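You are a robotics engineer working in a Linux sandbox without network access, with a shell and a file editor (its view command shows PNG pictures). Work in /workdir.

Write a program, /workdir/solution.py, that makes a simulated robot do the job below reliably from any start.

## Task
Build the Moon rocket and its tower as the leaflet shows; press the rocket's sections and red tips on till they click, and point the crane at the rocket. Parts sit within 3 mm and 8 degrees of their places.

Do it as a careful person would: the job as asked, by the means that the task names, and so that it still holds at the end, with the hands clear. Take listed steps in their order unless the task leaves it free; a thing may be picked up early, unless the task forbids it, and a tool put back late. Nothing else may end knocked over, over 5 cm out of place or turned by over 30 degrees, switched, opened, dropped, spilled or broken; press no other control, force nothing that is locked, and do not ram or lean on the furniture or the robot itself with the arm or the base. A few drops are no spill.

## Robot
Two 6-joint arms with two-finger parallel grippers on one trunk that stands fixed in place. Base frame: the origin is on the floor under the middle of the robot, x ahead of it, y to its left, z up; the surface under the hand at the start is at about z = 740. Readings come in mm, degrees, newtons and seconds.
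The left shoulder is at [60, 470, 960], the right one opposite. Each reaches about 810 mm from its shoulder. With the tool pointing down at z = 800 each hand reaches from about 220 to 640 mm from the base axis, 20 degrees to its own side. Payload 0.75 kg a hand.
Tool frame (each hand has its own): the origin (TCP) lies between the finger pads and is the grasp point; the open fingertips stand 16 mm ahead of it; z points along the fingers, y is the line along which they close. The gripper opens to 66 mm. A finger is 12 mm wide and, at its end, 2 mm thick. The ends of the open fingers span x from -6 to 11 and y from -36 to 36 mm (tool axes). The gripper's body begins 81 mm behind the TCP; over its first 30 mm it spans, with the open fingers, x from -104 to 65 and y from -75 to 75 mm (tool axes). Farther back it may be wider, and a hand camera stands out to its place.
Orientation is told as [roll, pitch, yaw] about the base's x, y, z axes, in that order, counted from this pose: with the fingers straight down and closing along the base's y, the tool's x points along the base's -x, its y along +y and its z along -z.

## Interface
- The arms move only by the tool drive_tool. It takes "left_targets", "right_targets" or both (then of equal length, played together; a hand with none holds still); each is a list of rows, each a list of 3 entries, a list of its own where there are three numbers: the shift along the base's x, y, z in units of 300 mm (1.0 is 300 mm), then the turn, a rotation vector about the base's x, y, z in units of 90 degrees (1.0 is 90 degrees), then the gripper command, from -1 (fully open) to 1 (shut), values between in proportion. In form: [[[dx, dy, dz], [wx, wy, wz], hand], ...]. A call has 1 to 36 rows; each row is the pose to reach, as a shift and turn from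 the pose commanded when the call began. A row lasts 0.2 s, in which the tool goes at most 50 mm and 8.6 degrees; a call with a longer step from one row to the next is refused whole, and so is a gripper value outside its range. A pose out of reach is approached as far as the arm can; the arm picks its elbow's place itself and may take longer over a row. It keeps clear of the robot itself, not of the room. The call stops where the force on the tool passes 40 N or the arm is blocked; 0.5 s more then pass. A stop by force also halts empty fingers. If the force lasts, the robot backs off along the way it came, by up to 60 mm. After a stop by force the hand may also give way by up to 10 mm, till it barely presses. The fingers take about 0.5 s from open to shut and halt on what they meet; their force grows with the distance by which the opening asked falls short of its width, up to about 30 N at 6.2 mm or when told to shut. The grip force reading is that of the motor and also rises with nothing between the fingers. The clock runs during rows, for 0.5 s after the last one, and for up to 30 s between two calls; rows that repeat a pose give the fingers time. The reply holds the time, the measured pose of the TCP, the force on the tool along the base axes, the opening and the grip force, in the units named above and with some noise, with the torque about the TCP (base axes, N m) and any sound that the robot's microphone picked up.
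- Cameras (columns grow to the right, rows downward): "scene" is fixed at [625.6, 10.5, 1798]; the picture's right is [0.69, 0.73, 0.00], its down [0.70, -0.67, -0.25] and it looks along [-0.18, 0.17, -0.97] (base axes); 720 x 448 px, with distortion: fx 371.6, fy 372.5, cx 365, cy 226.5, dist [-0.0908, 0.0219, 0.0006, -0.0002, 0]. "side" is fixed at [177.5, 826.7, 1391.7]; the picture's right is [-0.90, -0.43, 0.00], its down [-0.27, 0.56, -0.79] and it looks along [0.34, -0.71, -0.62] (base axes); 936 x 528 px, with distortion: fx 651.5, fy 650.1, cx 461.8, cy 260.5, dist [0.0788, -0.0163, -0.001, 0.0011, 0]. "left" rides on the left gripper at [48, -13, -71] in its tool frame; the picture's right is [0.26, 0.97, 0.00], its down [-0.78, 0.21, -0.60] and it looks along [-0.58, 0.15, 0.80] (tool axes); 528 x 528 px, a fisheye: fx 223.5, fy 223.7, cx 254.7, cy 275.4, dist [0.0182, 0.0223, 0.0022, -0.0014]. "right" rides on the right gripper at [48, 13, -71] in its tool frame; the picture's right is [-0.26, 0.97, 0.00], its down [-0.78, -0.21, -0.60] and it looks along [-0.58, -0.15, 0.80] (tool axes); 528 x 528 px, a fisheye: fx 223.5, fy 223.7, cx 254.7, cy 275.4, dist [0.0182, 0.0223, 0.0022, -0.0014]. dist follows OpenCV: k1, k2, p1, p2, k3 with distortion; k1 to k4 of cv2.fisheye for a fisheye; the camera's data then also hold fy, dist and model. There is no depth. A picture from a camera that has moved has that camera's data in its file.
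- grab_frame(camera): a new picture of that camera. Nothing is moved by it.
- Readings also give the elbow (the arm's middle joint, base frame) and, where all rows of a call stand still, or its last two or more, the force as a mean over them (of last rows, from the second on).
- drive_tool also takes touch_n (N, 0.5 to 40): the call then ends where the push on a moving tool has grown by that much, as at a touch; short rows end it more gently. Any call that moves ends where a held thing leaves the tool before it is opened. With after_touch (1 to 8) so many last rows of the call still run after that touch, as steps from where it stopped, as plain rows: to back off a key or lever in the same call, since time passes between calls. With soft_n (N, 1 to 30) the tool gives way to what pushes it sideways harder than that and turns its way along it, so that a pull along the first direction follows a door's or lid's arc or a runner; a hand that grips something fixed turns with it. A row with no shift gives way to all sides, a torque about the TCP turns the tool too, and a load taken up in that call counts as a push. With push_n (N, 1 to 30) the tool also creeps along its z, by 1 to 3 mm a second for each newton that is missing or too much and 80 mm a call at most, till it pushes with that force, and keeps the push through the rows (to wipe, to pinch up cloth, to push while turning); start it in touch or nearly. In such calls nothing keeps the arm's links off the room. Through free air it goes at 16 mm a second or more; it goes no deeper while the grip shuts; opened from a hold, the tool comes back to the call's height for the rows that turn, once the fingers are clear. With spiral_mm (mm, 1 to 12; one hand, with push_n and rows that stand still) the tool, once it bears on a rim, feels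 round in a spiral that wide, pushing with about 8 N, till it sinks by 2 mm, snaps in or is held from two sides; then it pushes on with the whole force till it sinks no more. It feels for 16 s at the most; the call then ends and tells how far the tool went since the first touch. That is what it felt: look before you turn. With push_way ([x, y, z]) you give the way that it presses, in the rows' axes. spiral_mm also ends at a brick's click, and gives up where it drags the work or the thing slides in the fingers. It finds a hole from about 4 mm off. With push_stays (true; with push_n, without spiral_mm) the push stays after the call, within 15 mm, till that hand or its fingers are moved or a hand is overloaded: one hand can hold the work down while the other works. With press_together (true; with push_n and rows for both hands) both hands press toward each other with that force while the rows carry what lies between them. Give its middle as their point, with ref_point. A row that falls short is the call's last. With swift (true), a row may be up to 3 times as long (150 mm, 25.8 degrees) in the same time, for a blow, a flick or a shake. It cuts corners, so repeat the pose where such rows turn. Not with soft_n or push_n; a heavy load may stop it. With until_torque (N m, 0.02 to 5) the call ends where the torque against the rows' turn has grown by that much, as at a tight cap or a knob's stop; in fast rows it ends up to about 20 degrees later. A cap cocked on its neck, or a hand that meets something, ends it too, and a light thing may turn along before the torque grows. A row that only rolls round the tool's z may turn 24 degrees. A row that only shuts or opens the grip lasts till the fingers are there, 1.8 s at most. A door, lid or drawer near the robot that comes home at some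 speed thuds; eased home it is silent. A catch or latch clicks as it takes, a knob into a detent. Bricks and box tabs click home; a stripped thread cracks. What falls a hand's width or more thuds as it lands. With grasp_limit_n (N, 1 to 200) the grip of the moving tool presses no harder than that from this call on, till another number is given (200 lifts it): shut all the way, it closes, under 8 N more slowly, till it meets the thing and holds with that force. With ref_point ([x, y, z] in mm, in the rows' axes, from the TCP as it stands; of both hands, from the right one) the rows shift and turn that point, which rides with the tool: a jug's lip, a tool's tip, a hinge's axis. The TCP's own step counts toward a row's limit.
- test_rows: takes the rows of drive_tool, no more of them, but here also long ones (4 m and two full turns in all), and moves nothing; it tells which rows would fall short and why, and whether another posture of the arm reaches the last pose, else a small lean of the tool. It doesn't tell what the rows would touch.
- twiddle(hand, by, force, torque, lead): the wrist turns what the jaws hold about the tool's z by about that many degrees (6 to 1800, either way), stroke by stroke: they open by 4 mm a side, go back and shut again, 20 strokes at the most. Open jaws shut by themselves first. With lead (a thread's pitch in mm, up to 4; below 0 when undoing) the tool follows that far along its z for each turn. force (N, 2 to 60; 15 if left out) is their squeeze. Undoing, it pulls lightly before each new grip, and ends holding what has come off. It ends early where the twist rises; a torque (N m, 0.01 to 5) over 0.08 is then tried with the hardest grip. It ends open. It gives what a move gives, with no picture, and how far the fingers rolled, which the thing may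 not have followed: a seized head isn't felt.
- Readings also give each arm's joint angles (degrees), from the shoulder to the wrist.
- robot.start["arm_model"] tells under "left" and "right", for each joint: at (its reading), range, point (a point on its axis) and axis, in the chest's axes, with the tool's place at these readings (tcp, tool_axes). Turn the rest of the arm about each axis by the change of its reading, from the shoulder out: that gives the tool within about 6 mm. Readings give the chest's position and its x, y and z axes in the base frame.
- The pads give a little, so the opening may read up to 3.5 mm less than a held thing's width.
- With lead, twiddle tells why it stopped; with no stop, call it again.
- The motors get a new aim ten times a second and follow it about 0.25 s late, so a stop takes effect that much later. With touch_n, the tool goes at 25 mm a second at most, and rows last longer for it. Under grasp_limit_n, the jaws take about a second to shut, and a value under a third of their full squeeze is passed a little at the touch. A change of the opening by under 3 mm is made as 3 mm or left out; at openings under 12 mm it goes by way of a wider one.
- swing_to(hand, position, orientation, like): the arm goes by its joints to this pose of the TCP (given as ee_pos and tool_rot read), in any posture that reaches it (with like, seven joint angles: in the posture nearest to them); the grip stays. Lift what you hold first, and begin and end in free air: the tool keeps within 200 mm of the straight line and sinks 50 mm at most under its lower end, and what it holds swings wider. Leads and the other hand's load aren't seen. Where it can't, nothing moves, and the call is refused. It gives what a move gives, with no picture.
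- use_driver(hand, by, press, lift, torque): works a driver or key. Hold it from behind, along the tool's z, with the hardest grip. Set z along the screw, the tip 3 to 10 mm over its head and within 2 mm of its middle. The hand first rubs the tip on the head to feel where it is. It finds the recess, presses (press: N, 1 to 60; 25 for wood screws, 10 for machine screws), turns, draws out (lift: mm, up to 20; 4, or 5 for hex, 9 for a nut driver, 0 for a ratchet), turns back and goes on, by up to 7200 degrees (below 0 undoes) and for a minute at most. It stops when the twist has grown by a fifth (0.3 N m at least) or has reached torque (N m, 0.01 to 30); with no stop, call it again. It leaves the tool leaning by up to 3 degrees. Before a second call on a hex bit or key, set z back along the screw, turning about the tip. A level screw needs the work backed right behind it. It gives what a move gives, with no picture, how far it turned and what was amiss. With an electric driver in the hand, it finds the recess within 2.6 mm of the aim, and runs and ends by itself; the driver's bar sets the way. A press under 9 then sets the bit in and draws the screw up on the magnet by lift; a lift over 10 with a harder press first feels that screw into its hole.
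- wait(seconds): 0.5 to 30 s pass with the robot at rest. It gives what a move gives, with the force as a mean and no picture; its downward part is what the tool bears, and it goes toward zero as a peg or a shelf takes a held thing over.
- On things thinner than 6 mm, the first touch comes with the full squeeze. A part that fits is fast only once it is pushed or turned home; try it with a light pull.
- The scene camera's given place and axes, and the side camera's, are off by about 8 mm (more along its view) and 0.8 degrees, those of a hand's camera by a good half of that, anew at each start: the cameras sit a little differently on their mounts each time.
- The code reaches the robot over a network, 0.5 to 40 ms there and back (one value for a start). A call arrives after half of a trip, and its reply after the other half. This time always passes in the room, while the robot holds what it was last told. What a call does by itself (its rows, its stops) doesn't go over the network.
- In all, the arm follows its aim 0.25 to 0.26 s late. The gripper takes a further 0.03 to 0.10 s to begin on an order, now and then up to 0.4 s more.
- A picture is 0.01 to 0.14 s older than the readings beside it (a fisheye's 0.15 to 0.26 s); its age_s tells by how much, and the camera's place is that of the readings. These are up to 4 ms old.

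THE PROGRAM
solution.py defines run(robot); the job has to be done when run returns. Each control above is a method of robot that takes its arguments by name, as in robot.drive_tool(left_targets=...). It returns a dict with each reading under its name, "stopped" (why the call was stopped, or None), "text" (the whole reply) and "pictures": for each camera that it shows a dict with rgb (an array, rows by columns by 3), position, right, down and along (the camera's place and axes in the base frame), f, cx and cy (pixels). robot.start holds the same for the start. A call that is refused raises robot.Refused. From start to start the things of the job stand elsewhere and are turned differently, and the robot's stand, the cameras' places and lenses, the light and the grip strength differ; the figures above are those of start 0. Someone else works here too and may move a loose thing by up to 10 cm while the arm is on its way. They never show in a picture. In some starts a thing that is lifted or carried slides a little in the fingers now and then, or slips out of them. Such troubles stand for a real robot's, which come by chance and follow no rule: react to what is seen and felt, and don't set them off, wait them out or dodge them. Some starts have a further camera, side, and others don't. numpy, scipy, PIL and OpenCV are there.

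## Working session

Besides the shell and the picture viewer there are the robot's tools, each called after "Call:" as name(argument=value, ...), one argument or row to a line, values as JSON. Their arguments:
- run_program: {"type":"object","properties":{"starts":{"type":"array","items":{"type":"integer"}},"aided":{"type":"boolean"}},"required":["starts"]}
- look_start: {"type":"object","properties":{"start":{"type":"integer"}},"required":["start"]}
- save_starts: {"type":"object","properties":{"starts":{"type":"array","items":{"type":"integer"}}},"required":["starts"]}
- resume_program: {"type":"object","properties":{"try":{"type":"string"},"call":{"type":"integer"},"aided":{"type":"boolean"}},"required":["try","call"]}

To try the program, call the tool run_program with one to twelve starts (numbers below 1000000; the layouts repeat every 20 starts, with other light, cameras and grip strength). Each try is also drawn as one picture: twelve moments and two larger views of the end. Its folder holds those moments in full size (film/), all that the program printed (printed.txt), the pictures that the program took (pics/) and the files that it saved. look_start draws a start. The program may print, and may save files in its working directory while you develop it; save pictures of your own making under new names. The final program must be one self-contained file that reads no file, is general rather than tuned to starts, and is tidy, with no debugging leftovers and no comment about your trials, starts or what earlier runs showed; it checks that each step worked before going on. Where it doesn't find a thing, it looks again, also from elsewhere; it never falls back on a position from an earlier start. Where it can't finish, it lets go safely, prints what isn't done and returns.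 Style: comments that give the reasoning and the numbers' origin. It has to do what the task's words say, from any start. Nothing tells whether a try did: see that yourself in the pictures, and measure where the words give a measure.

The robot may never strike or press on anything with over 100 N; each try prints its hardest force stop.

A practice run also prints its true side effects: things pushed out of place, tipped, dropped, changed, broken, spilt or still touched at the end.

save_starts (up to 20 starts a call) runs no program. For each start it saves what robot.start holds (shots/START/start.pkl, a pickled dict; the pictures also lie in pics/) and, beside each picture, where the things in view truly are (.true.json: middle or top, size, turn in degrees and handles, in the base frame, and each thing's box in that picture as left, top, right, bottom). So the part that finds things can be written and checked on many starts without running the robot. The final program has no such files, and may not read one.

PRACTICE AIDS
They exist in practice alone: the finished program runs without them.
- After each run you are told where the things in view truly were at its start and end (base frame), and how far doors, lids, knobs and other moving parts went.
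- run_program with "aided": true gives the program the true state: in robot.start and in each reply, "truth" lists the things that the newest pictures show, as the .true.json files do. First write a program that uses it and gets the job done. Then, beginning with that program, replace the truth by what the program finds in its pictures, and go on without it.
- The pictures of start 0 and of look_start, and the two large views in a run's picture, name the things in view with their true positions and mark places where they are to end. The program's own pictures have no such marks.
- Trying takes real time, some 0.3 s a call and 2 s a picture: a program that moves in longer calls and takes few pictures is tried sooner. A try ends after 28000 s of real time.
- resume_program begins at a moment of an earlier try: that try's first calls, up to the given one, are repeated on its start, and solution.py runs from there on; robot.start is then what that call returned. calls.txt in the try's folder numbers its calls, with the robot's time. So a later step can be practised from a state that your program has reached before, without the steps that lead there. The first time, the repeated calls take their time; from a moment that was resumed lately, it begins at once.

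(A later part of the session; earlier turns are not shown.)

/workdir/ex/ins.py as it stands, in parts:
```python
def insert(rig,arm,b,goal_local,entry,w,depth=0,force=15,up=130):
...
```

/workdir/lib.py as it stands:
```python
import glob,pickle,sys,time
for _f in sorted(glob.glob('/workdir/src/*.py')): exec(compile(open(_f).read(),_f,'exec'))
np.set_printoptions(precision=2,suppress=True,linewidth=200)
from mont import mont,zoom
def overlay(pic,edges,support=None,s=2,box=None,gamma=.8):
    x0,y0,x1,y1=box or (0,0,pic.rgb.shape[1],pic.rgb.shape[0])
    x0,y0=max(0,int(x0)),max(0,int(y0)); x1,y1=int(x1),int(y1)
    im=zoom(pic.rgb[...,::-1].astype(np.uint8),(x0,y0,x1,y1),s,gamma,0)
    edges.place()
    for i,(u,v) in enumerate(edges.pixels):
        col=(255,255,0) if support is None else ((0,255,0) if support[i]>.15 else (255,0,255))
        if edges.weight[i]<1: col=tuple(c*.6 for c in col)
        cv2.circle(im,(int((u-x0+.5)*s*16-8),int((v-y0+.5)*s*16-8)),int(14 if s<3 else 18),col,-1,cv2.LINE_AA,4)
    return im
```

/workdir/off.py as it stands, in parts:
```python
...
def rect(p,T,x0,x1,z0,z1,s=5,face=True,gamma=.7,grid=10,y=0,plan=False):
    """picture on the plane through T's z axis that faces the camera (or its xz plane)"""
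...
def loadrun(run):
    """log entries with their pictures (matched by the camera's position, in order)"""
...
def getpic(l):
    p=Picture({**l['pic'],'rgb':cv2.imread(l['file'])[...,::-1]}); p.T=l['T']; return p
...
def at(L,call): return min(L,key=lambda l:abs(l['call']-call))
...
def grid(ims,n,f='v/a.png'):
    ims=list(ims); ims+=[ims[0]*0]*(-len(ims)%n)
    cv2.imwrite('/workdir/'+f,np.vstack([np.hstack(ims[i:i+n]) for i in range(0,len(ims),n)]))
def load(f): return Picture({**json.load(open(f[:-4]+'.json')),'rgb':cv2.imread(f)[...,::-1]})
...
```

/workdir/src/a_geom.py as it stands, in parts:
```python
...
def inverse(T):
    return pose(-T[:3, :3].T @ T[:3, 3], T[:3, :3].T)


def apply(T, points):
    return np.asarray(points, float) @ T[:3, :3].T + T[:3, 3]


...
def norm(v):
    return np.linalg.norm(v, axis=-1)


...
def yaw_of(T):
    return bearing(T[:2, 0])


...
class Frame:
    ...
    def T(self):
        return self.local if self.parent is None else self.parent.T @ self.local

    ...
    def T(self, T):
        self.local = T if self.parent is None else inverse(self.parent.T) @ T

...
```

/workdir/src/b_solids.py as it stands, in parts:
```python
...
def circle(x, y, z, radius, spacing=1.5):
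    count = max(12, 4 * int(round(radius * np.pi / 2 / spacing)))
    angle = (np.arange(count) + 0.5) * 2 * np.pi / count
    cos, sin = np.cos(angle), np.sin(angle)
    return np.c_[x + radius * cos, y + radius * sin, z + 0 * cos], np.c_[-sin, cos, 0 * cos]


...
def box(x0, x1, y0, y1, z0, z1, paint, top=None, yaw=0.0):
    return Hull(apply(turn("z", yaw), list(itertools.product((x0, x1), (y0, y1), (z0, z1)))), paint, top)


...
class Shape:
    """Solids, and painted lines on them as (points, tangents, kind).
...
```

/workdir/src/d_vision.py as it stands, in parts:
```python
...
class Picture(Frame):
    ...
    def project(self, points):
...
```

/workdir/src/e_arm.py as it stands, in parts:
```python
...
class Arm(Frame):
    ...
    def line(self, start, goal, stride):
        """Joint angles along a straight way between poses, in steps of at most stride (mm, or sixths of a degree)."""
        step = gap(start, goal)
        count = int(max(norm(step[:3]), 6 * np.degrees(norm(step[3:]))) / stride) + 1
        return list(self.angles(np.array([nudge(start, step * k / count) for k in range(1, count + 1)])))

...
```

View /workdir/v/a.png

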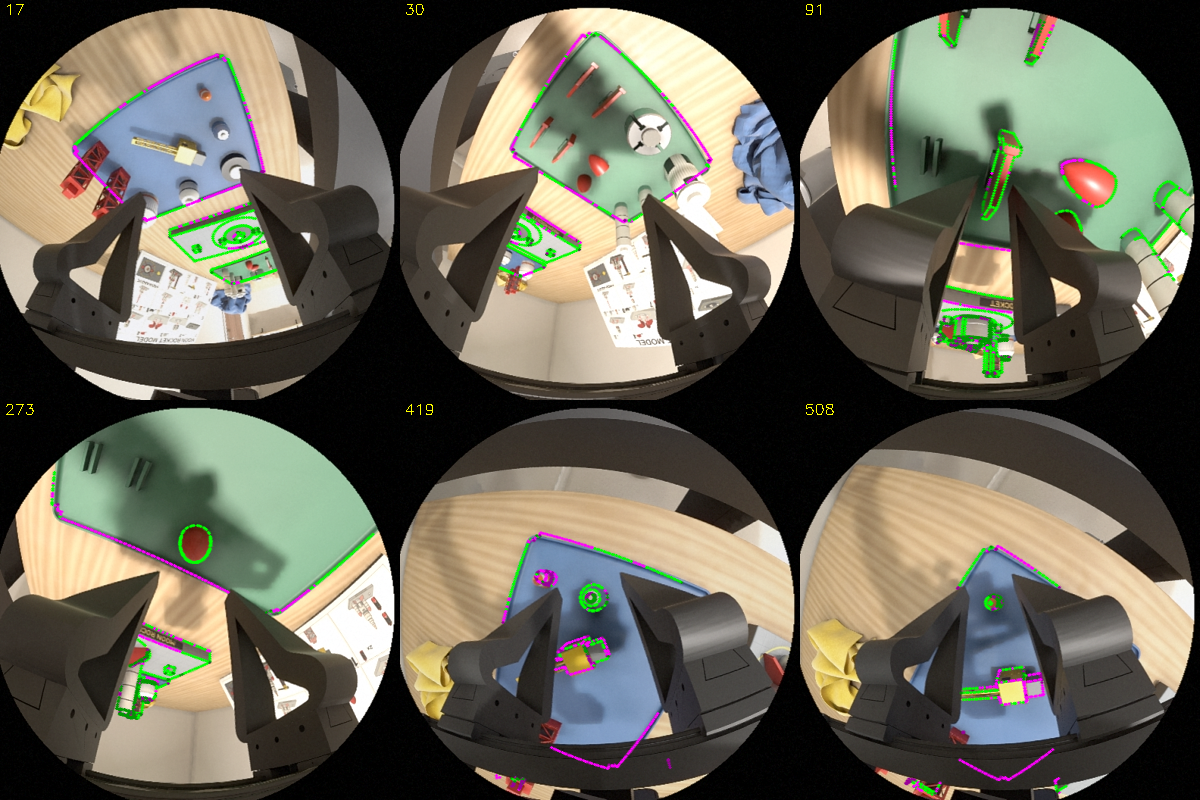

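```bash
cd /workdir; export OMP_NUM_THREADS=1; cat > /tmp/t1.py <<'E'
import sys; sys.path.insert(0,'/workdir')
from off import *
# darkness map of many pictures per hand -> rail outline, as rays in the tool frame
ims=[]
for r in ('016_start21','016_start22','016_start25'):
  L=loadrun(r)
  for hand in ('left','right'):
    LL=[l for l in L if l['hand']==hand and l['file']][::3]
    M=np.percentile([cv2.imread(l['file']).mean(2) for l in LL],90,axis=0)
    im=np.dstack([np.clip(M*1.3,0,255)]*3).astype(np.uint8).copy()
    l=LL[0]; p=getpic(l)
    for x,z,col in ((25,-72,(0,255,0)),(25,-80,(0,0,255)),(20,-75,(255,255,0))):
        P=apply(l['tool'],[(x,y,z) for y in range(-80,81,4)])
        for u,v in p.project(P): cv2.circle(im,(int(u),int(v)),1,col,-1)
    ims.append(cv2.resize(im,(400,400)))
    print(hand,apply(inverse(l['tool']),p.T[:3,3]))
grid(ims,3)
E
python /tmp/t1.py
```

```text
left [ 49.09 -13.14 -70.31]
right [ 53.34  16.01 -80.32]
left [ 44.18  -9.47 -67.17]
right [ 46.94   9.45 -69.33]
left [ 53.01 -16.68 -79.98]
right [ 48.22  18.12 -74.65]
```

View /workdir/v/a.png

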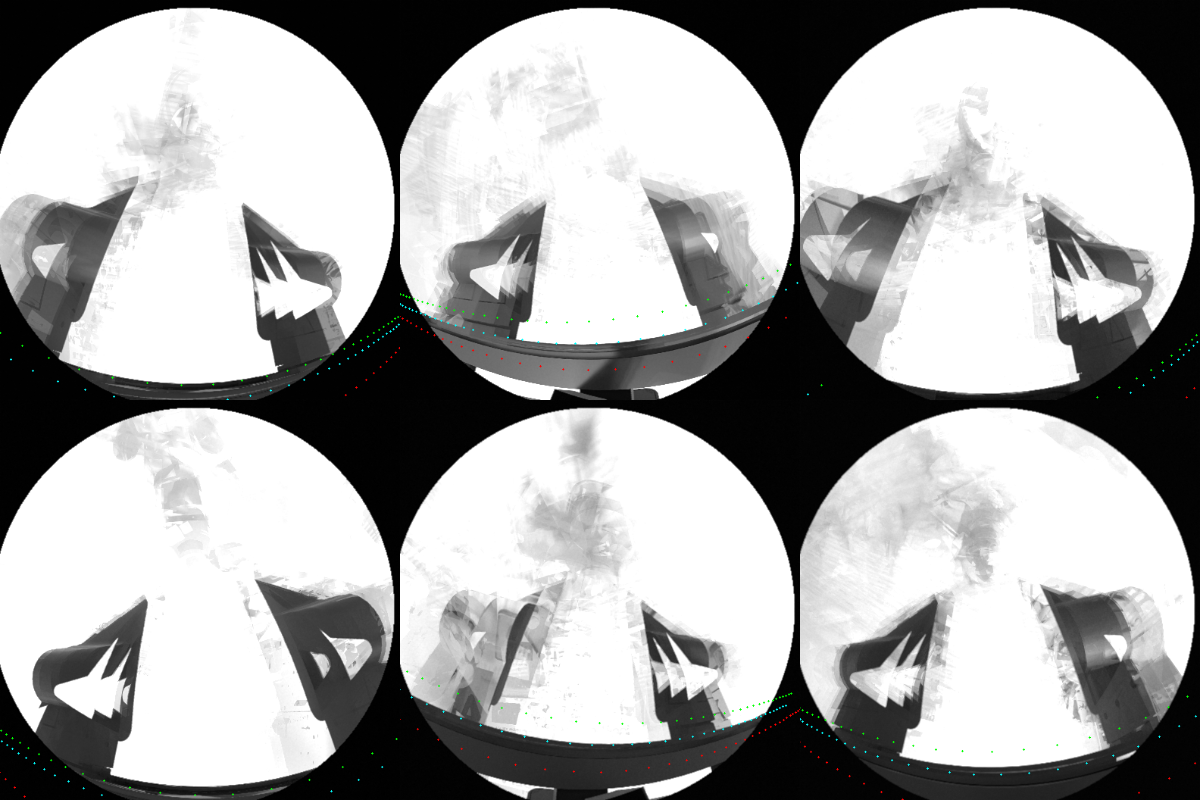

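```bash
cd /workdir; export OMP_NUM_THREADS=1; cat > /tmp/t2.py <<'E'
import sys; sys.path.insert(0,'/workdir')
from off import *
from scipy.optimize import least_squares
RAIL=Shape([box(-35,20,-80,80,-103,-74,'hand')])
# rectified strips across the rim of the tray from near pictures
ims=[]
for r,calls in (('016_start21',(273,91,419)),('016_start22',None),('016_start25',None)):
  L=loadrun(r)
  if calls is None:
    c=[l for l in L if l['file'] and l['T'][2,3]<860 and min(norm(l['T'][:2,3]-T[:2,3]) for n,T,h in l['bodies'] if 'tray' in n)<120]
    calls=[l['call'] for l in c[::len(c)//3][:3]]
  for c in calls:
    l=at(L,c); p=getpic(l); n,T,h=min([b for b in l['bodies'] if 'tray' in b[0]],key=lambda b:norm(b[1][:2,3]-l['T'][:2,3]))
    im=rect(p,T,-160,160,-130,130,s=1.25,face=False,plan=True,y=8.6,grid=1000)
    for x in (-140,140): cv2.line(im,(int((x+160)*1.25),0),(int((x+160)*1.25),400),(0,255,255),1)
    for y in (-110,110): cv2.line(im,(0,int((130-y)*1.25)),(400,int((130-y)*1.25)),(0,255,255),1)
    e=apply(inverse(T),p.T[:3,3]); cv2.circle(im,(int((e[0]+160)*1.25),int((130-e[1])*1.25)),4,(0,0,255),-1)
    ims.append(im)
grid(ims,3)
E
python /tmp/t2.py
```

```text
(no output)
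```

View /workdir/v/a.png

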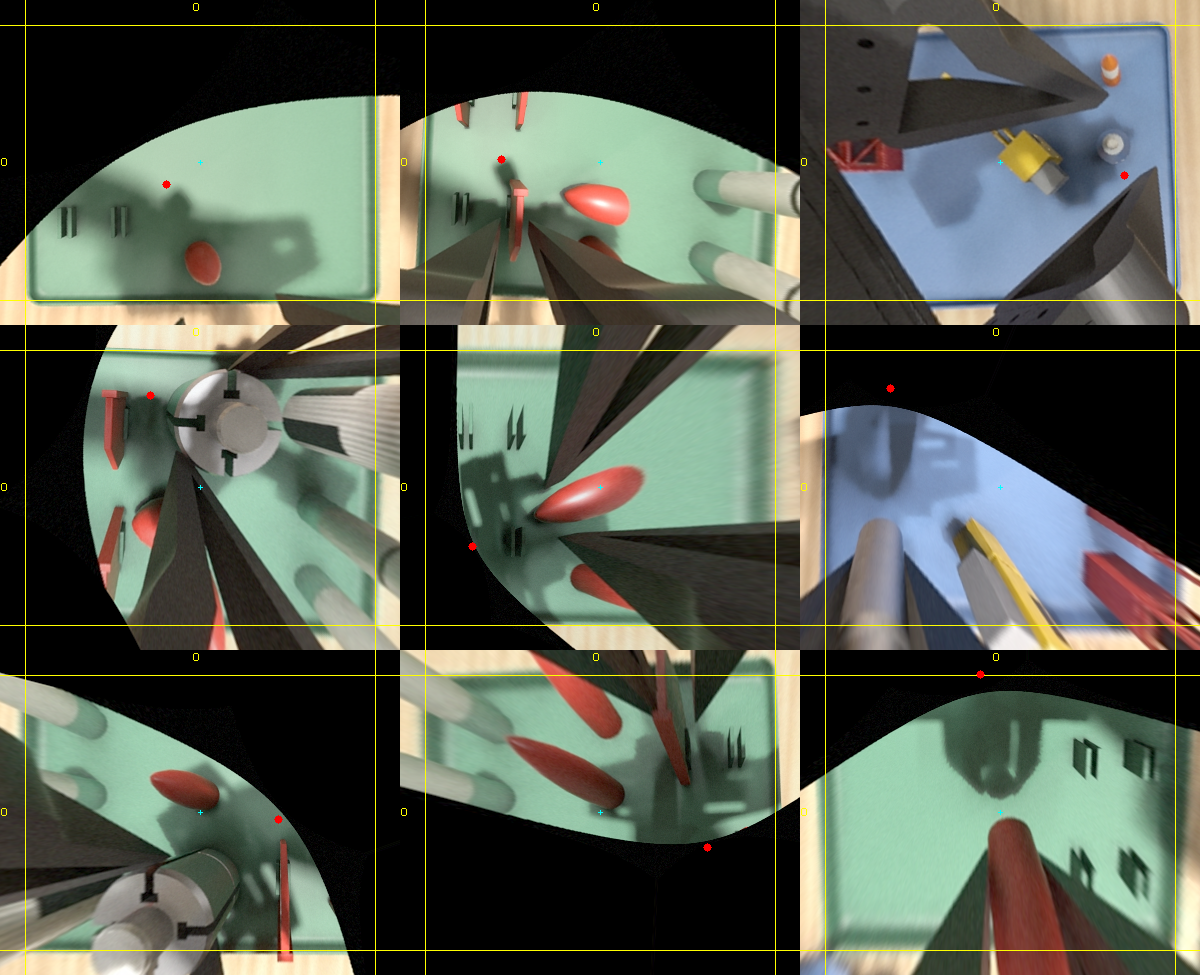

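```bash
cd /workdir; awk '$1>=545 && $1<=585' runs/016_start22/log.txt | cut -c1-220; ls runs/016_start22/film
```

```text
 545   974   look g 0.90/81 b 0.89/132 p 0.54/129 arm [ 0.2 -0.6 -0.9] | crane 0.86/167 [1.5 0.4 0.  0.  0.  0.2]  
 546   982  travel right [ 280. -520. 1040.] [ 3.3  2.2 -0.3] q [-14. -25. 119.   3.  88. -11.] bias [-0.   0.  -0.  -0.   0.2  0.1]
 546   982 TAKE crane [ 300. -139.  744.] lean 0 left tilt 34 grip [-13.   0.  21.] to crane
 548   994  travel left [ 300. -150.  821.] [-3.3  0.   0.8] q [-66.  54.  56. -21.  40.  38.] bias [ 0.1  0.1 -0.2  0.   0.1 -0. ]
 549   994   look b 0.86/250 arm [ 0.4 -0.2 -0.4] | crane 0.88/172 [ 1.2 -0.   0.   0.   0.  -0.3]  
 550   996   move [ 1.7 -1.5  4.1]  F [-0.9  1.4  1.4]
 551   996   look b 0.92/236 arm [ 0.1 -0.1 -0.1] | crane 0.95/170 [-0.2 -0.7  0.   0.   0.  -0. ]  
 552   997   move [ 1.2 -1.3  3.2]  F [-1.8  1.   1.5]
 553   998   move [ 0.7 -0.7  1.5]  F [-0.4  0.7  1.1]
 554  1000   move [-0.2  0.9 -0.9]  F [-1.8  2.9  1.4]
 555  1000   look b 0.91/188 arm [ 0.   0.1 -0.1] | crane 0.94/213 [ 0.1 -0.   0.   0.   0.   0. ]  
 556  1001   move [0.1 0.4 0.4]  F [-0.3 -0.5  1.9]
 557  1002   grip 0 -> 25.4 23.8 [-0.7  0.4 -1.3]
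 558  1004   move [-2.   2.5 -5.3]  F [ 2.6 -6.9 -3.5]
 559  1004   look b 0.93/182 arm [-0. -0. -0.] | crane 0.80/209 [-1.3 -0.   0.1  0.3  0.1  0.1]  
 559  1004  MOUNT
 560  1011  travel left [ 483.  -10. 1025.] [ 3.2  3.8 -0.4] q [-50.  36.  49.   5.  60.  -8.] bias [-0.2  0.2 -0.3  0.1  0.3 -0. ]
 561  1011   look b 0.96/111 p 0.94/33 arm [-0.7 -0.1  0.2] | crane 0.83/213 [-0.3  0.1  0.4  0.  -0.4  0.1] | tower 0.83/195 [-0.   0.4  0.1  0.   0.   0. ] part [ 2.6  4.8 36.1 -0.1 -0.4  0.1] 
 562  1013   move [-0.6  1.  -2.9] part [-0.7  1.2 12.9  0.6  0.1  0.2] F [-2.8  4.3 -0.7]
 563  1013   look b 0.96/113 p 0.94/34 arm [ 0.2  0.3 -0. ] | crane 0.86/206 [ 0.2  0.1 -0.2 -0.1  0.1  0.1] | tower 0.92/120 [0.2 0.1 0.  0.  0.  0. ] part [-0.8  2.4 12.4  0.9  0.1 -0. ] 
 564  1014   move [ 0.2 -0.2 -0.7] part [ 0.2 -0.1 14.6  0.2 -0.1  0. ] F [-3.4  2.4 -2.4]
 565  1016   move [-0.7 -0.1  1.8] part [-0.7 -0.1 10.6 -0.  -0.1 -0.1] F [ 6.5 -6.5  1.8]
 566  1017     pressing part [-2.6  1.4  6.3  0.3  0.4 -0.2] F [ 5.1 -5.2  1.2] w 25.4
 567         !! ['heard: thud']
 567  1019   pressed [4, 8] part [-3.1  1.8  6.1  0.4  0.5 -0.1] F [ 2.9 -2.4 -1.1]
 568  1021     pressing part [-5.4  3.5  1.   0.8  1.  -0.1] F [ 3.9 -3.3  1.8] w 25.4
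 569  1022     pressing part [-6.1  5.1  0.7  1.1  1.1 -0.1] F [-0.9  1.5  3. ] w 25.4
 570  1024     pressing part [-7.   5.9  0.7  1.2  1.3 -0.2] F [-1.4  2.1  8. ] w 25.4
 571  1025     pressing part [-7.1  5.9  0.6  1.2  1.3 -0.2] F [ 1.2  0.2 13.2] w 25.4
 572  1027   pressed (5, 10, 16, 21) part [-7.2  6.   0.9  1.1  1.2 -0.2] F [ 1.9 -1.6  0.7]
 573  1028   grip 42.0 -> 42.4 0.1 [-0.6  0.6 -0.2]
 574  1030   move [-0.8  0.1  1.1]  F [-1.8  0.5  0.1]
 574  1030  CONFIRM
 575  1030   look b 0.98/113 p 0.96/58 arm [-0.3  0.2 -1. ] | crane 0.98/171 [-0.1 -0.1 -2.5  0.2  0.6 -0. ]  
 577  1039  travel left [ 280.  520. 1040.] [ 2.4 -0.2  1.1] q [ 12. -25. 118.   0.  87.  13.] bias [-0.1 -0.  -0.2 -0.   0.2 -0. ]
00_0s.png
01_39s.png
02_70s.png
03_144s.png
04_185s.png
05_262s.png
06_330s.png
07_452s.png
08_561s.png
09_780s.png
10_914s.png
11_1039s.png
```

```bash
cd /workdir; export OMP_NUM_THREADS=1; ls runs/016_start22/pics | head -12; sed -n 560,572p runs/016_start22/calls.txt | cut -c1-200; python -c "
from off import *
L=loadrun('016_start22')
l=at(L,563)
for n,T,h in l['bodies']:
    if n in('pad','escape','tower','crane','capsule'): print(n,T[:3,3],yaw_of(T),h, apply(inverse(l['tool']),T[:3,3]))
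print(l['tool']); print(l['pic']['position'], l['T'][:3,3])
D=pickle.load(open('runs/016_start22/drv.pkl','rb'))
for d in D[-6:]: print(d['call'],np.degrees(d['q']),np.degrees(d['cmd']))
"; cat ex/common.py | head -40; ls ex
```

```text
000_left.json
000_left.png
000_right.json
000_right.png
000_scene.json
000_scene.png
000_side.json
000_side.png
007_scene.json
007_scene.png
010_right.json
010_right.png
560 1011.3 s drive_tool
561 1011.3 s grab_frame
562 1013.1 s drive_tool
563 1013.1 s grab_frame
564 1014.3 s drive_tool
565 1015.9 s drive_tool
566 1017.4 s drive_tool
567 1019.1 s drive_tool
568 1020.6 s drive_tool
569 1022.1 s drive_tool
570 1023.6 s drive_tool
571 1025.1 s drive_tool
572 1026.8 s drive_tool
pad [421.54  48.85 740.  ] 136.48086507416014 None [211.94  -2.37 173.25]
tower [476.47  -3.43 762.4 ] 136.4808650741602 None [136.17  -2.74 195.86]
tower [475.98  -3.69 862.68] 136.48086507416068 None [ 81.6   -2.24 111.72]
crane [475.22  -1.34 975.3 ] 136.47934304473296 left [21.97  0.11 16.18]
capsule [393.84  77.55 989.22] -178.51913488544835 None [109.36   2.18 -57.3 ]
escape [ 393.84   77.55 1016.52] -178.51913488544835 None [ 94.46   2.46 -80.18]
[[  -0.61    0.68    0.4   481.96]
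 [   0.58    0.73   -0.37   -8.16]
 [  -0.55    0.01   -0.84 1000.85]
 [   0.      0.      0.      1.  ]]
[ 410.8   33.5 1034.8] [ 421.5    35.06 1032.94]
560 [-49.97  36.35  48.9    4.56  60.42  -7.59] [-50.07  35.94  48.22   4.76  60.54  -7.66]
562 [-50.52  36.99  51.93   5.27  57.85  -8.5 ] [-50.82  36.41  51.18   5.09  57.67  -8.48]
564 [-50.51  36.97  51.79   5.06  57.47  -8.46] [-50.3   35.53  50.61   4.73  57.29  -8.3 ]
565 [-50.51  36.61  53.27   4.93  56.13  -8.47] [-50.53  34.69  52.63   4.7   55.99  -8.65]
574 [-50.46  36.52  50.56   4.62  58.8   -7.9 ] [-50.28  36.31  48.76   4.69  59.2   -7.84]
577 [ 12.43 -25.08 118.25   0.15  86.59  13.02] [ 12.56 -25.3  117.88   0.06  86.74  13.07]
import pickle
LOG=[]
np.set_printoptions(precision=2,suppress=True,linewidth=200)
SH=SHAPES
KEY={'tail section':'tail','red tail fin':'fin','first stage':'first','strap-on booster':'booster','black interstage ring':'ring','second stage':'second','third stage':'third','silver capsule':'capsule','tower section':'tower','yellow crane':'crane'}
def setup(robot):
    rig=Rig(robot); TT=robot.start['truth']; g=lambda n:[t for t in TT if n in t['name']]
    tr=g('pad')[0]; rig.pad=Body('pad',pad_shape(),upright(*tr['centre'][:2],740,tr['yaw'])); rig.add_landmark(rig.pad,.5)
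    a=g('first')[0]; b=g('second')[0]
    rig.trays=[Body('green',tray_shape('green'),upright(*a['centre'][:2],740,a['yaw']+90)@shift(-92,-62)),Body('blue',tray_shape('blue'),upright(*b['centre'][:2],740,b['yaw']+90)@shift(-92,-62))]
    for t in rig.trays: rig.add_landmark(t,4)
    rig.parts={}
    for t in TT:
        if t['name'] in KEY:
            k=KEY[t['name']]; b=Body(k,SH[k],upright(*t['centre'][:2],744,t['yaw'])); rig.parts.setdefault(k,[]).append(b); rig.things.append(b)
    for arm in rig.arms:
        p=Picture(robot.start['pictures'][arm.hand]); p.parent,p.local=arm,arm.mount
        f=Fit(p,arm.fingers,arm.fingers[:2],{p:spread(4,4,4,.35,.35,.35)},None,(30,10,4),3000)
        arm.mount=p.local; print(arm.hand,'mount',gap(arm.given_mount,arm.mount),f.seen(*arm.fingers[:2]))
    return rig
def snap(rig,p,tag,f=None):
    LOG.append(dict(tag=tag,pic=p.data,T=p.T,hand=p.parent.hand,mount=p.local,reply={k:v for k,v in rig.reply.items() if k!='pictures'},tools={a.hand:a.T for a in rig.arms},q={a.hand:a.q for a in rig.arms},bodies=[(b.name,b.T,getattr(b.parent,'hand',None)) for b in rig.things]))
def look(rig,arm,tag='',free={},wide=False,say=True):
    p=rig.shoot(arm); T0=arm.T
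    f=rig.fit(p,rig.landmarks+list(free),free,(36,12,4) if wide else (10,4),2000 if wide else 300)
    s=f.seen(*rig.landmarks)
    if s[0]>.4: rig.accept(f)
    else: f.undo()
    d=gap(T0,arm.T)
    if say: print('look',arm.hand,tag,'seen %.2f %d'%s,d[:3],np.degrees(d[3:]),[(b.name,'%.2f %d'%f.seen(b)) for b in free])
    snap(rig,p,tag); return f
def toolpose(p,heading,tilt=0,roll=0): return shift(*p)@turn('z',heading)@turn('y',-tilt)@TOOL_DOWN@turn('z',roll)
def radial(arm,p): return bearing(np.array(p)-arm.chain.shoulder)
def err(arm,T): d=gap(T,arm.T); return np.r_[d[:3],np.degrees(d[3:])]
def save(): pickle.dump(LOG,open('log.pkl','wb'))
def calibrate(rig):
    L,R=rig.arms
    rig.move(R,toolpose((300,-400,1000),0))
    for arm,tray in zip(rig.arms,rig.trays):
        for k,(tgt,dz,dy,tilt) in enumerate(((rig.pad,230,0,10),(rig.pad,200,35,25),(tray,220,0,0),(tray,200,-40,10))):
aided.py
aim.py
common.py
dbg.py
fric.py
fric2.py
ins.py
servo.py
show.py
stiff.py
```

```bash
cd /workdir; cp solution.py old/solution_016.py; cat > solution.py <<'E'
import numpy as np
def run(robot):
    r=robot.swing_to(hand='right',position=[270,-250,1060],orientation=[0,-40,45])
    r=robot.swing_to(hand='right',position=[310,-25,1040],orientation=[0,-54,47])
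    print(r['right_ee_pos'],r['stopped'])
    robot.grab_frame(camera='right'); robot.grab_frame(camera='side')
    for k in range(7):
        r=robot.drive_tool(left_targets=[[[-1.2/300,1.0/300,-2/300],[0,0,0],1]]*3)
        print(k,r['left_ee_pos'],r['left_wrist_force'],[l for l in r['text'].splitlines() if l.startswith('heard')])
        robot.grab_frame(camera='right')
E
```

```text
(no output)
```

Call:
resume_program(
  try="016_start22",
  call=564,
)

```text
start 22: the program ran to its end; ended at 1026 s after 18 calls; force stops 0; side effects: rk crane is still touched; picture: runs/017_start22/film.png
truly, at the start (base frame, mm): launch pad middle [420.0, 47.0, 758.0], turned 136.0 degrees; tail section middle [390.0, 395.0, 765.0], turned -93.0 degrees; red tail fin middle [282.0, 389.0, 761.0], turned -93.0 degrees; red tail fin middle [277.0, 294.0, 761.0], turned -93.0 degrees; red tail fin middle [324.0, 387.0, 761.0], turned -93.0 degrees; red tail fin middle [319.0, 292.0, 761.0], turned -93.0 degrees; strap-on booster middle [482.0, 316.0, 797.0], turned -93.0 degrees; tower section middle [485.0, -230.0, 800.0], turned -90.0 degrees; strap-on booster middle [479.0, 256.0, 797.0], turned -93.0 degrees; tower section middle [485.0, -290.0, 800.0], turned -90.0 degrees; yellow crane middle [395.0, -282.0, 759.0], turned -38.0 degrees; first stage middle [482.0, 391.0, 788.0], turned -93.0 degrees; black interstage ring middle [298.0, -153.0, 756.0], turned -90.0 degrees; second stage middle [482.0, -153.0, 776.0], turned -90.0 degrees; third stage middle [390.0, -145.0, 767.0], turned -90.0 degrees; silver capsule middle [298.0, -227.0, 761.0], turned -90.0 degrees
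truly, at the end (base frame, mm): launch pad middle [420.0, 47.0, 758.0], turned 136.0 degrees; tail section middle [391.0, 75.0, 783.0], turned -89.0 degrees; red tail fin middle [350.0, 74.0, 779.0], turned -179.0 degrees; red tail fin middle [391.0, 34.0, 779.0], turned -90.0 degrees; red tail fin middle [391.0, 116.0, 779.0], turned 91.0 degrees; red tail fin middle [432.0, 76.0, 779.0], turned 1.0 degrees; strap-on booster middle [423.0, 44.0, 815.0], turned -111.0 degrees; tower section middle [472.0, -3.0, 819.0], turned -133.0 degrees; strap-on booster middle [359.0, 106.0, 815.0], turned -113.0 degrees; tower section middle [468.0, 1.0, 919.0], turned 47.0 degrees; yellow crane middle [448.0, 20.0, 979.0], turned 137.0 degrees; first stage middle [390.0, 75.0, 840.0], turned -92.0 degrees; black interstage ring middle [390.0, 75.0, 889.0], turned -84.0 degrees; second stage middle [390.0, 75.0, 925.0], turned 16.0 degrees; third stage middle [390.0, 75.0, 972.0], turned 43.0 degrees; silver capsule middle [390.0, 75.0, 1004.0], turned 57.0 degrees
[310.1, -31.1, 1027.8] None
0 [478.4, -13.7, 1004.3] [4.7, -6.5, 1.1] []
1 [477.3, -12.5, 998.7] [5.4, -7.7, 1.3] []
2 [476.1, -11.2, 996.8] [4.1, -4.8, 0.0] []
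3 [475.3, -9.9, 994.9] [6.6, -6.5, 1.3] []
4 [474.0, -8.7, 992.9] [6.4, -7.4, 0.9] []
5 [472.9, -7.5, 990.9] [5.7, -7.1, -0.7] []
6 [471.8, -5.7, 991.2] [5.5, -6.9, 0.7] []
```

```bash
cd /workdir; ls runs/017_start22/pics | tail -22 | tr '\n' ' '; python - <<'E'
import cv2,glob,numpy as np
F=sorted(glob.glob('/workdir/runs/017_start22/pics/*right.png'))
print(F)
ims=[cv2.imread(f) for f in (F[-8],F[-1])]
ims=[cv2.resize((255*(i[100:400,110:410]/255)**.6).astype(np.uint8),(600,600),interpolation=cv2.INTER_CUBIC) for i in ims]
cv2.imwrite('/workdir/v/a.png',np.hstack(ims))
E
```

```text
618_right.json 618_right.png 619_side.json 619_side.png 621_right.json 621_right.png 623_right.json 623_right.png 625_right.json 625_right.png 627_right.json 627_right.png 629_right.json 629_right.png 631_right.json 631_right.png 633_right.json 633_right.png ['/workdir/runs/017_start22/pics/618_right.png', '/workdir/runs/017_start22/pics/621_right.png', '/workdir/runs/017_start22/pics/623_right.png', '/workdir/runs/017_start22/pics/625_right.png', '/workdir/runs/017_start22/pics/627_right.png', '/workdir/runs/017_start22/pics/629_right.png', '/workdir/runs/017_start22/pics/631_right.png', '/workdir/runs/017_start22/pics/633_right.png']
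```

View /workdir/v/a.png

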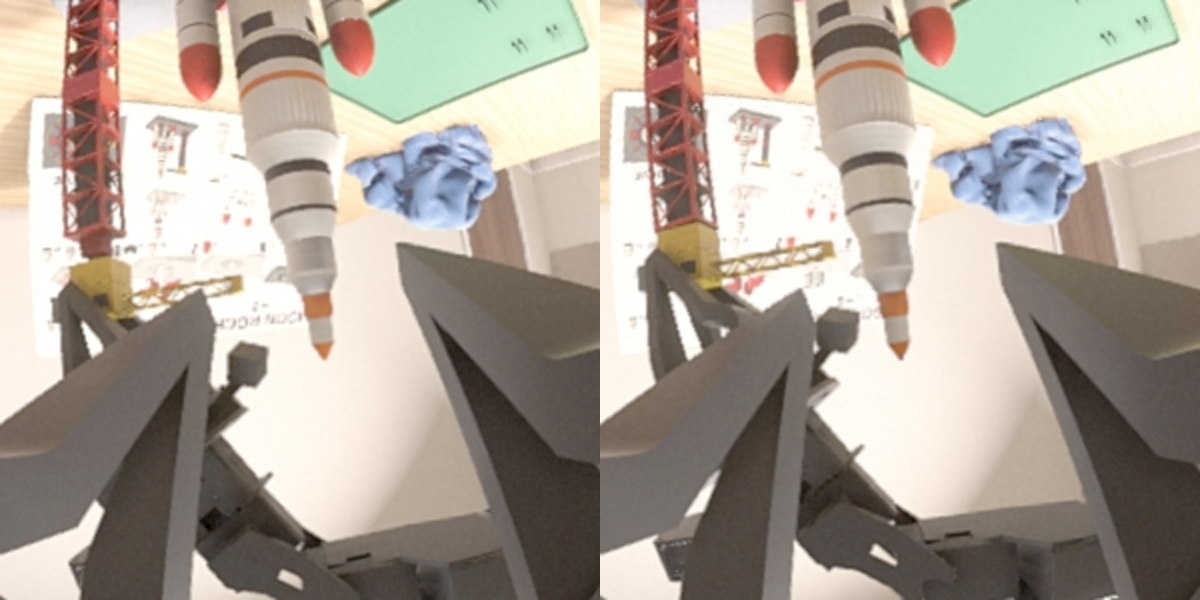

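```bash
cd /workdir; cat > solution.py <<'E'
import numpy as np
def run(robot):
    print(robot.start['text'])
    robot.grab_frame(camera='side')
    r=robot.wait(seconds=0.5); print(r['text'])
    robot.grab_frame(camera='side')
    r=robot.wait(seconds=1.5); print([l for l in r['text'].splitlines() if l.startswith('heard')])
    robot.grab_frame(camera='side')
E
```

```text
(no output)
```

Call:
resume_program(
  try="016_start22",
  call=566,
)

```text
start 22: the program ran to its end; ended at 1020 s after 5 calls; force stops 0; side effects: rk crane is still touched; rk second does not stay where it was left; rk capsule does not stay where it was left; rk escape does not stay where it was left; rk ring does not stay where it was left; rk third does not stay where it was left; picture: runs/018_start22/film.png
truly, at the start (base frame, mm): launch pad middle [420.0, 47.0, 758.0], turned 136.0 degrees; tail section middle [390.0, 395.0, 765.0], turned -93.0 degrees; red tail fin middle [282.0, 389.0, 761.0], turned -93.0 degrees; red tail fin middle [277.0, 294.0, 761.0], turned -93.0 degrees; red tail fin middle [324.0, 387.0, 761.0], turned -93.0 degrees; red tail fin middle [319.0, 292.0, 761.0], turned -93.0 degrees; strap-on booster middle [482.0, 316.0, 797.0], turned -93.0 degrees; tower section middle [485.0, -230.0, 800.0], turned -90.0 degrees; strap-on booster middle [479.0, 256.0, 797.0], turned -93.0 degrees; tower section middle [485.0, -290.0, 800.0], turned -90.0 degrees; yellow crane middle [395.0, -282.0, 759.0], turned -38.0 degrees; first stage middle [482.0, 391.0, 788.0], turned -93.0 degrees; black interstage ring middle [298.0, -153.0, 756.0], turned -90.0 degrees; second stage middle [482.0, -153.0, 776.0], turned -90.0 degrees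; third stage middle [390.0, -145.0, 767.0], turned -90.0 degrees; silver capsule middle [298.0, -227.0, 761.0], turned -90.0 degrees
truly, at the end (base frame, mm): launch pad middle [420.0, 47.0, 758.0], turned 136.0 degrees; tail section middle [391.0, 75.0, 783.0], turned -89.0 degrees; red tail fin middle [350.0, 74.0, 779.0], turned -179.0 degrees; red tail fin middle [391.0, 34.0, 779.0], turned -90.0 degrees; red tail fin middle [391.0, 116.0, 779.0], turned 91.0 degrees; red tail fin middle [432.0, 76.0, 779.0], turned 1.0 degrees; strap-on booster middle [423.0, 44.0, 815.0], turned -111.0 degrees; tower section middle [472.0, -5.0, 818.0], turned -133.0 degrees; strap-on booster middle [359.0, 106.0, 815.0], turned -113.0 degrees; tower section middle [470.0, -4.0, 918.0], turned 48.0 degrees; yellow crane middle [451.0, 13.0, 984.0], turned 137.0 degrees; first stage middle [390.0, 75.0, 840.0], turned -92.0 degrees; black interstage ring middle [390.0, 75.0, 889.0], turned -84.0 degrees; second stage middle [390.0, 75.0, 925.0], turned 16.0 degrees; third stage middle [390.0, 75.0, 972.0], turned 43.0 degrees; silver capsule middle [390.0, 75.0, 1004.0], turned 57.0 degrees
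time: 1017.4
left_ee_pos: [475.2, -12.4, 996.2]
left_tool_rot: [0.1, -33.7, -43.6]
left_wrist_force: [5.2, -5.5, 1.6]
left_mean force: [4.64, -5.28, 0.91]
left_ft_torque: [0.11, -0.02, 0.01]
left_gripper_width: 25.4
left_grasp_force: 24.2
left_joint angles: [50.5, 36.5, 0.0, 54.1, -4.7, 55.9, 8.4]
left_elbow: [204.0, 295.0, 1166.0]
right_ee_pos: [277.1, -513.5, 1036.7]
right_tool_rot: [3.0, 1.0, -3.7]
right_wrist_force: [0.3, -0.2, 1.1]
right_mean force: [0.99, -0.34, 0.1]
right_ft_torque: [0.03, -0.02, 0.03]
right_gripper_width: 42.2
right_grasp_force: 0.1
right_joint angles: [-13.9, -24.9, 0.0, 118.9, 2.8, 87.6, -10.4]
right_elbow: [-9.9, -452.8, 1257.1]
left joints allow a turn about the tool's z of: [180.0, -160.0]
chest position: [-0.0, 0.2, 959.9]
chest axes: [[1.0, 0.0, 0.0], [0.0, 1.0, 0.0], [0.0, 0.0, 1.0]]
time: 1018.4
left_ee_pos: [475.2, -12.4, 996.2]
left_tool_rot: [0.1, -33.7, -43.6]
left_wrist_force: [4.1, -5.4, 0.6]
left_mean force: [4.59, -5.31, 1.1]
left_ft_torque: [0.07, 0.01, -0.01]
left_gripper_width: 25.4
left_grasp_force: 23.9
left_joint angles: [50.5, 36.5, 0.0, 54.2, -4.7, 55.9, 8.4]
left_elbow: [204.0, 295.0, 1166.0]
right_ee_pos: [277.1, -513.6, 1036.7]
right_tool_rot: [3.0, 1.0, -3.7]
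right_wrist_force: [0.7, 0.0, -0.2]
right_mean force: [1.01, 0.44, 0.43]
right_ft_torque: [0.02, -0.02, 0.04]
right_gripper_width: 42.2
right_grasp_force: 0.1
right_joint angles: [-13.9, -24.9, 0.0, 118.9, 2.8, 87.6, -10.4]
right_elbow: [-9.9, -452.8, 1257.1]
chest position: [-0.0, 0.2, 959.9]
chest axes: [[1.0, 0.0, 0.0], [0.0, 1.0, 0.0], [0.0, 0.0, 1.0]]
[]
```

```bash
cd /workdir; ls runs/018_start22/pics runs/018_start22/film | tr '\n' ' '; python - <<'E'
import cv2,glob,numpy as np
F=sorted(glob.glob('/workdir/runs/018_start22/pics/*side.png'))
print(F)
ims=[cv2.imread(f) for f in F[-3:]]
print(ims[0].shape)
import json
sys=__import__('sys'); sys.path.insert(0,'/workdir')
from off import *
p=load(F[-1]); u,v=p.project(np.array([390,75,900.])).astype(int); print(u,v)
ims=[cv2.resize(i[max(v-130,0):v+130,u-90:u+90],None,fx=2.2,fy=2.2,interpolation=cv2.INTER_CUBIC) for i in ims]
cv2.imwrite('/workdir/v/a.png',np.hstack(ims))
E
```

```text
runs/018_start22/film: 00_1013s.png 01_1013s.png 02_1013s.png 03_1013s.png 04_1013s.png 05_1013s.png 06_1020s.png 07_1020s.png 08_1020s.png 09_1020s.png 10_1020s.png 11_1020s.png  runs/018_start22/pics: 618_side.json 618_side.png 620_side.json 620_side.png 622_side.json 622_side.png ['/workdir/runs/018_start22/pics/618_side.png', '/workdir/runs/018_start22/pics/620_side.png', '/workdir/runs/018_start22/pics/622_side.png']
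(528, 936, 3)
442 228
```

View /workdir/v/a.png

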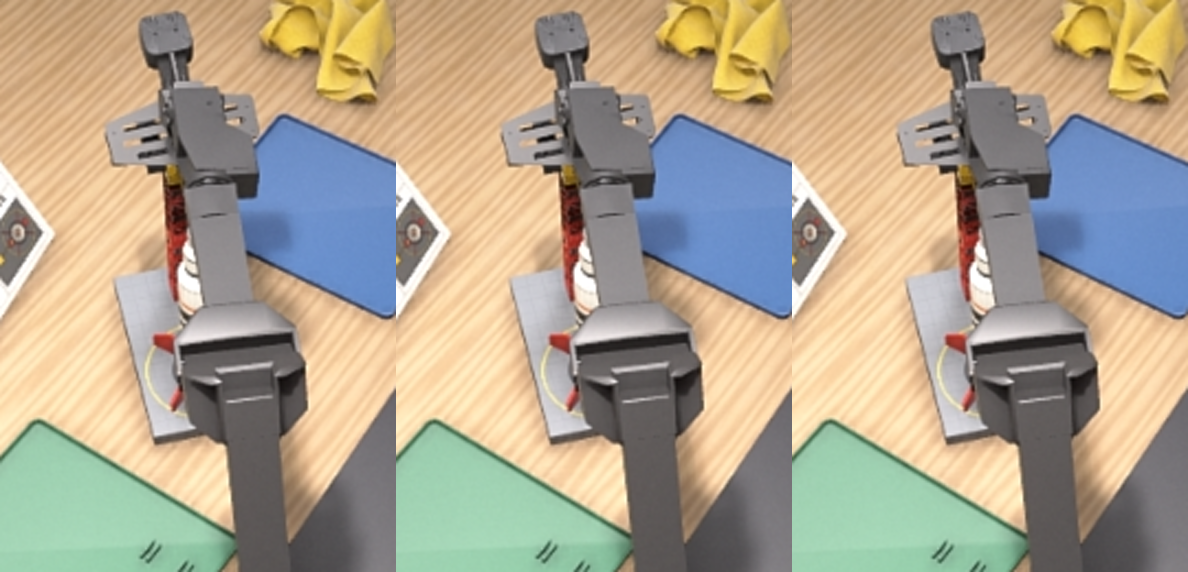

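```bash
cd /workdir; cat > solution.py <<'E'
import numpy as np
def run(robot):
    H=lambda r:print(r['time'],[l for l in r['text'].splitlines() if l.startswith('heard')])
    H(robot.swing_to(hand='right',position=[270,-250,1000],orientation=[0,-40,45]))
    H(robot.swing_to(hand='right',position=[310,-25,880],orientation=[0,-54,47]))
    robot.grab_frame(camera='right')
    for k in range(6):
        H(robot.wait(seconds=3))
        robot.grab_frame(camera='right')
E
```

```text
(no output)
```

Call:
resume_program(
  try="016_start22",
  call=566,
)

```text
start 22: the program ran to its end; ended at 1042 s after 15 calls; force stops 0; side effects: rk escape on the floor; rk first broken; rk ring broken; rk second broken; rk third broken; rk crane is still touched; picture: runs/019_start22/film.png
truly, at the start (base frame, mm): launch pad middle [420.0, 47.0, 758.0], turned 136.0 degrees; tail section middle [390.0, 395.0, 765.0], turned -93.0 degrees; red tail fin middle [282.0, 389.0, 761.0], turned -93.0 degrees; red tail fin middle [277.0, 294.0, 761.0], turned -93.0 degrees; red tail fin middle [324.0, 387.0, 761.0], turned -93.0 degrees; red tail fin middle [319.0, 292.0, 761.0], turned -93.0 degrees; strap-on booster middle [482.0, 316.0, 797.0], turned -93.0 degrees; tower section middle [485.0, -230.0, 800.0], turned -90.0 degrees; strap-on booster middle [479.0, 256.0, 797.0], turned -93.0 degrees; tower section middle [485.0, -290.0, 800.0], turned -90.0 degrees; yellow crane middle [395.0, -282.0, 759.0], turned -38.0 degrees; first stage middle [482.0, 391.0, 788.0], turned -93.0 degrees; black interstage ring middle [298.0, -153.0, 756.0], turned -90.0 degrees; second stage middle [482.0, -153.0, 776.0], turned -90.0 degrees; third stage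 middle [390.0, -145.0, 767.0], turned -90.0 degrees; silver capsule middle [298.0, -227.0, 761.0], turned -90.0 degrees
truly, at the end (base frame, mm): launch pad middle [423.0, 63.0, 758.0], turned 129.0 degrees; tail section middle [411.0, 118.0, 792.0], turned -86.0 degrees; red tail fin middle [370.0, 112.0, 780.0], turned -173.0 degrees; red tail fin middle [412.0, 77.0, 791.0], turned -90.0 degrees; red tail fin middle [408.0, 158.0, 782.0], turned 94.0 degrees; red tail fin middle [451.0, 120.0, 779.0], turned 4.0 degrees; strap-on booster middle [428.0, 59.0, 815.0], turned -140.0 degrees; tower section middle [470.0, 3.0, 819.0], turned -139.0 degrees; strap-on booster middle [369.0, 131.0, 816.0], turned -141.0 degrees; tower section middle [469.0, -1.0, 919.0], turned 44.0 degrees; yellow crane middle [451.0, 14.0, 985.0], turned 136.0 degrees; first stage middle [316.0, 188.0, 765.0], turned -179.0 degrees; second stage middle [-8601.0, 3246.0, -59968.0], turned 0.0 degrees; third stage middle [-8601.0, 4246.0, -59977.0], turned 28.0 degrees; red booster tip middle [369.0, 135.0, 877.0], turned 92.0 degrees; red booster tip middle [429.0, 59.0, 877.0], turned 158.0 degrees
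1019.3 []
1021.1 []
1024.7 ['heard: pop, crash, crash, crash, crash, thud, thud, thud, thud']
1028.2 []
1031.7 []
1035.2 []
1038.7 []
1042.2 []
```

```bash
cd /workdir; python - <<'E'
import cv2,glob,numpy as np
F=sorted(glob.glob('/workdir/runs/019_start22/pics/*right.png'))
print(F)
ims=[cv2.imread(f) for f in F[:2]]
ims=[cv2.resize((255*(i[40:440,60:460]/255)**.8).astype(np.uint8),(640,640),interpolation=cv2.INTER_CUBIC)[::-1,::-1] for i in ims]
cv2.imwrite('/workdir/v/a.png',np.hstack(ims))
E
grep -E "!!" runs/016_start22/log.txt | cut -c1-150; grep -E "TAKE" runs/016_start22/log.txt | cut -c1-150
```

```text
['/workdir/runs/019_start22/pics/620_right.png', '/workdir/runs/019_start22/pics/622_right.png', '/workdir/runs/019_start22/pics/624_right.png', '/workdir/runs/019_start22/pics/626_right.png', '/workdir/runs/019_start22/pics/628_right.png', '/workdir/runs/019_start22/pics/630_right.png', '/workdir/runs/019_start22/pics/632_right.png']
 204         !! ['heard: snap']
 277         !! ['heard: snap']
 314         !! ['heard: snap']
 339         !! ['heard: snap']
 382         !! ['heard: snap, pop']
 383         !! ['heard: snap']
 407         !! ['heard: snap, pop']
 432         !! ['heard: snap']
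 463         !! ['heard: snap']
 567         !! ['heard: thud']
  34    87 TAKE tail [394. 394. 744.] lean 0 left tilt 0 grip [ 0.  0. 23.] to tail section
  60   154 TAKE fin [322. 288. 744.] lean 0 left tilt 0 grip [ 4.  0. 25.] to fin
  84   192 TAKE fin [279. 294. 744.] lean 1 left tilt 0 grip [ 4.  0. 25.] to fin
 115   238 TAKE fin [284. 388. 744.] lean 1 left tilt -12 grip [ 4.  0. 25.] to fin
 157   307 TAKE fin [327. 385. 744.] lean 2 left tilt -12 grip [ 4.  0. 25.] to fin
 184   352 TAKE first [487. 386. 744.] lean 0 left tilt 0 grip [ 0.  0. 60.] to first stage
 208   393 TAKE booster [481. 257. 744.] lean 0 left tilt 0 grip [ 0.  0. 80.] to booster
 234   429 TAKE booster [482. 317. 744.] lean 0 left tilt 12 grip [ 0.  0. 80.] to booster
 258   465 TAKE tip [362. 320. 758.] lean 101 left tilt -62 grip [ 0.  0. 13.] to red tip
 281   508 TAKE tip [380. 261. 744.] lean 0 left tilt 12 grip [ 0.  0. 13.] to red tip
 318   568 TAKE ring [ 301. -153.  744.] lean 0 left tilt 34 grip [ 0.  0. 14.] to black ring
 344   612 TAKE second [ 482. -150.  744.] lean 0 right tilt 34 grip [ 0.  0. 34.] to second stage
 386   681 TAKE third [ 392. -143.  744.] lean 0 right tilt 43 grip [ 0.  0. 21.] to third stage
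 411   728 TAKE capsule [ 300. -227.  744.] lean 0 right tilt 43 grip [ 0.  0. 15.] to capsule
 442   790 TAKE escape [ 298. -282.  744.] lean 0 right tilt 43 grip [ 0.  0. 14.] to escape tower
 467   838 TAKE tower [ 486. -232.  744.] lean 0 right tilt 34 grip [ 0.  0. 92.] to lower tower section
 495   884 TAKE tower [ 490. -289.  744.] lean 0 right tilt 34 grip [ 0.  0. 80.] to upper tower section
 524   937 TAKE crane [ 381. -262.  744.] lean 0 right tilt 0 grip [ 0.  0. 19.] to [ 296. -141.  744.]
 546   982 TAKE crane [ 300. -139.  744.] lean 0 left tilt 34 grip [-13.   0.  21.] to crane
```

View /workdir/v/a.png

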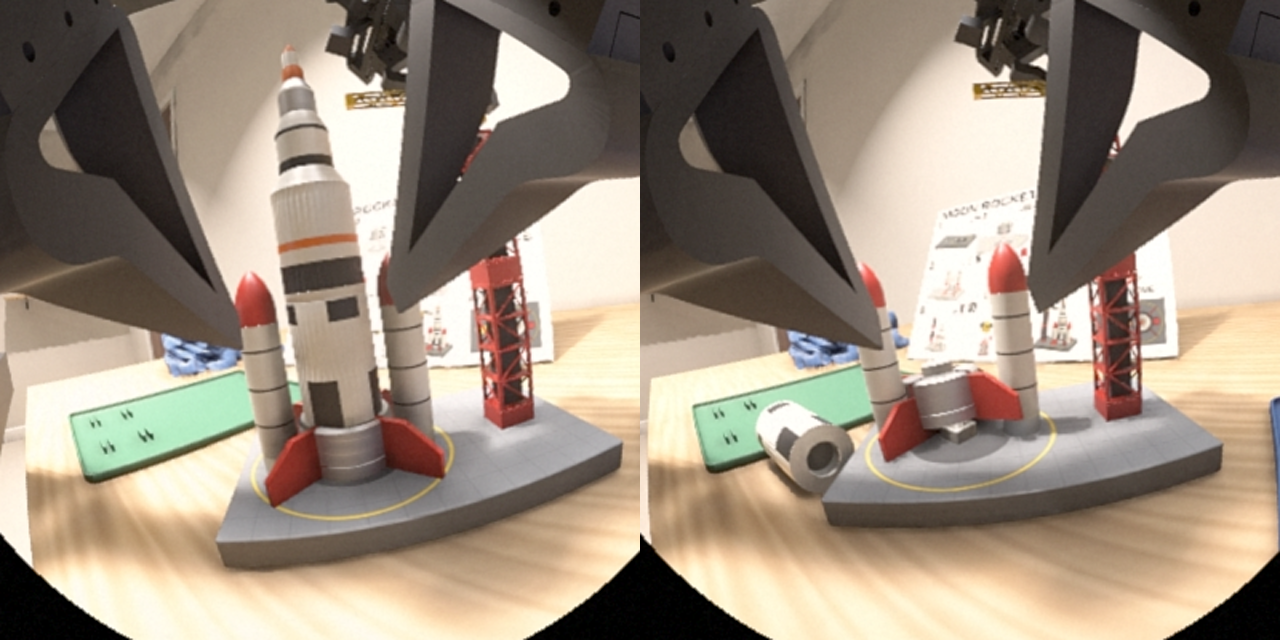

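```bash
cd /workdir; cat > solution.py <<'E'
import numpy as np
def run(robot):
    H=lambda r:print(r['time'],r['left_wrist_force'],[l for l in r['text'].splitlines() if l.startswith('heard')])
    H(robot.drive_tool(left_targets=[[[0,0,0],[0,0,0],-0.3]]*2))
    for k in range(8):
        H(robot.wait(seconds=4))
E
```

```text
(no output)
```

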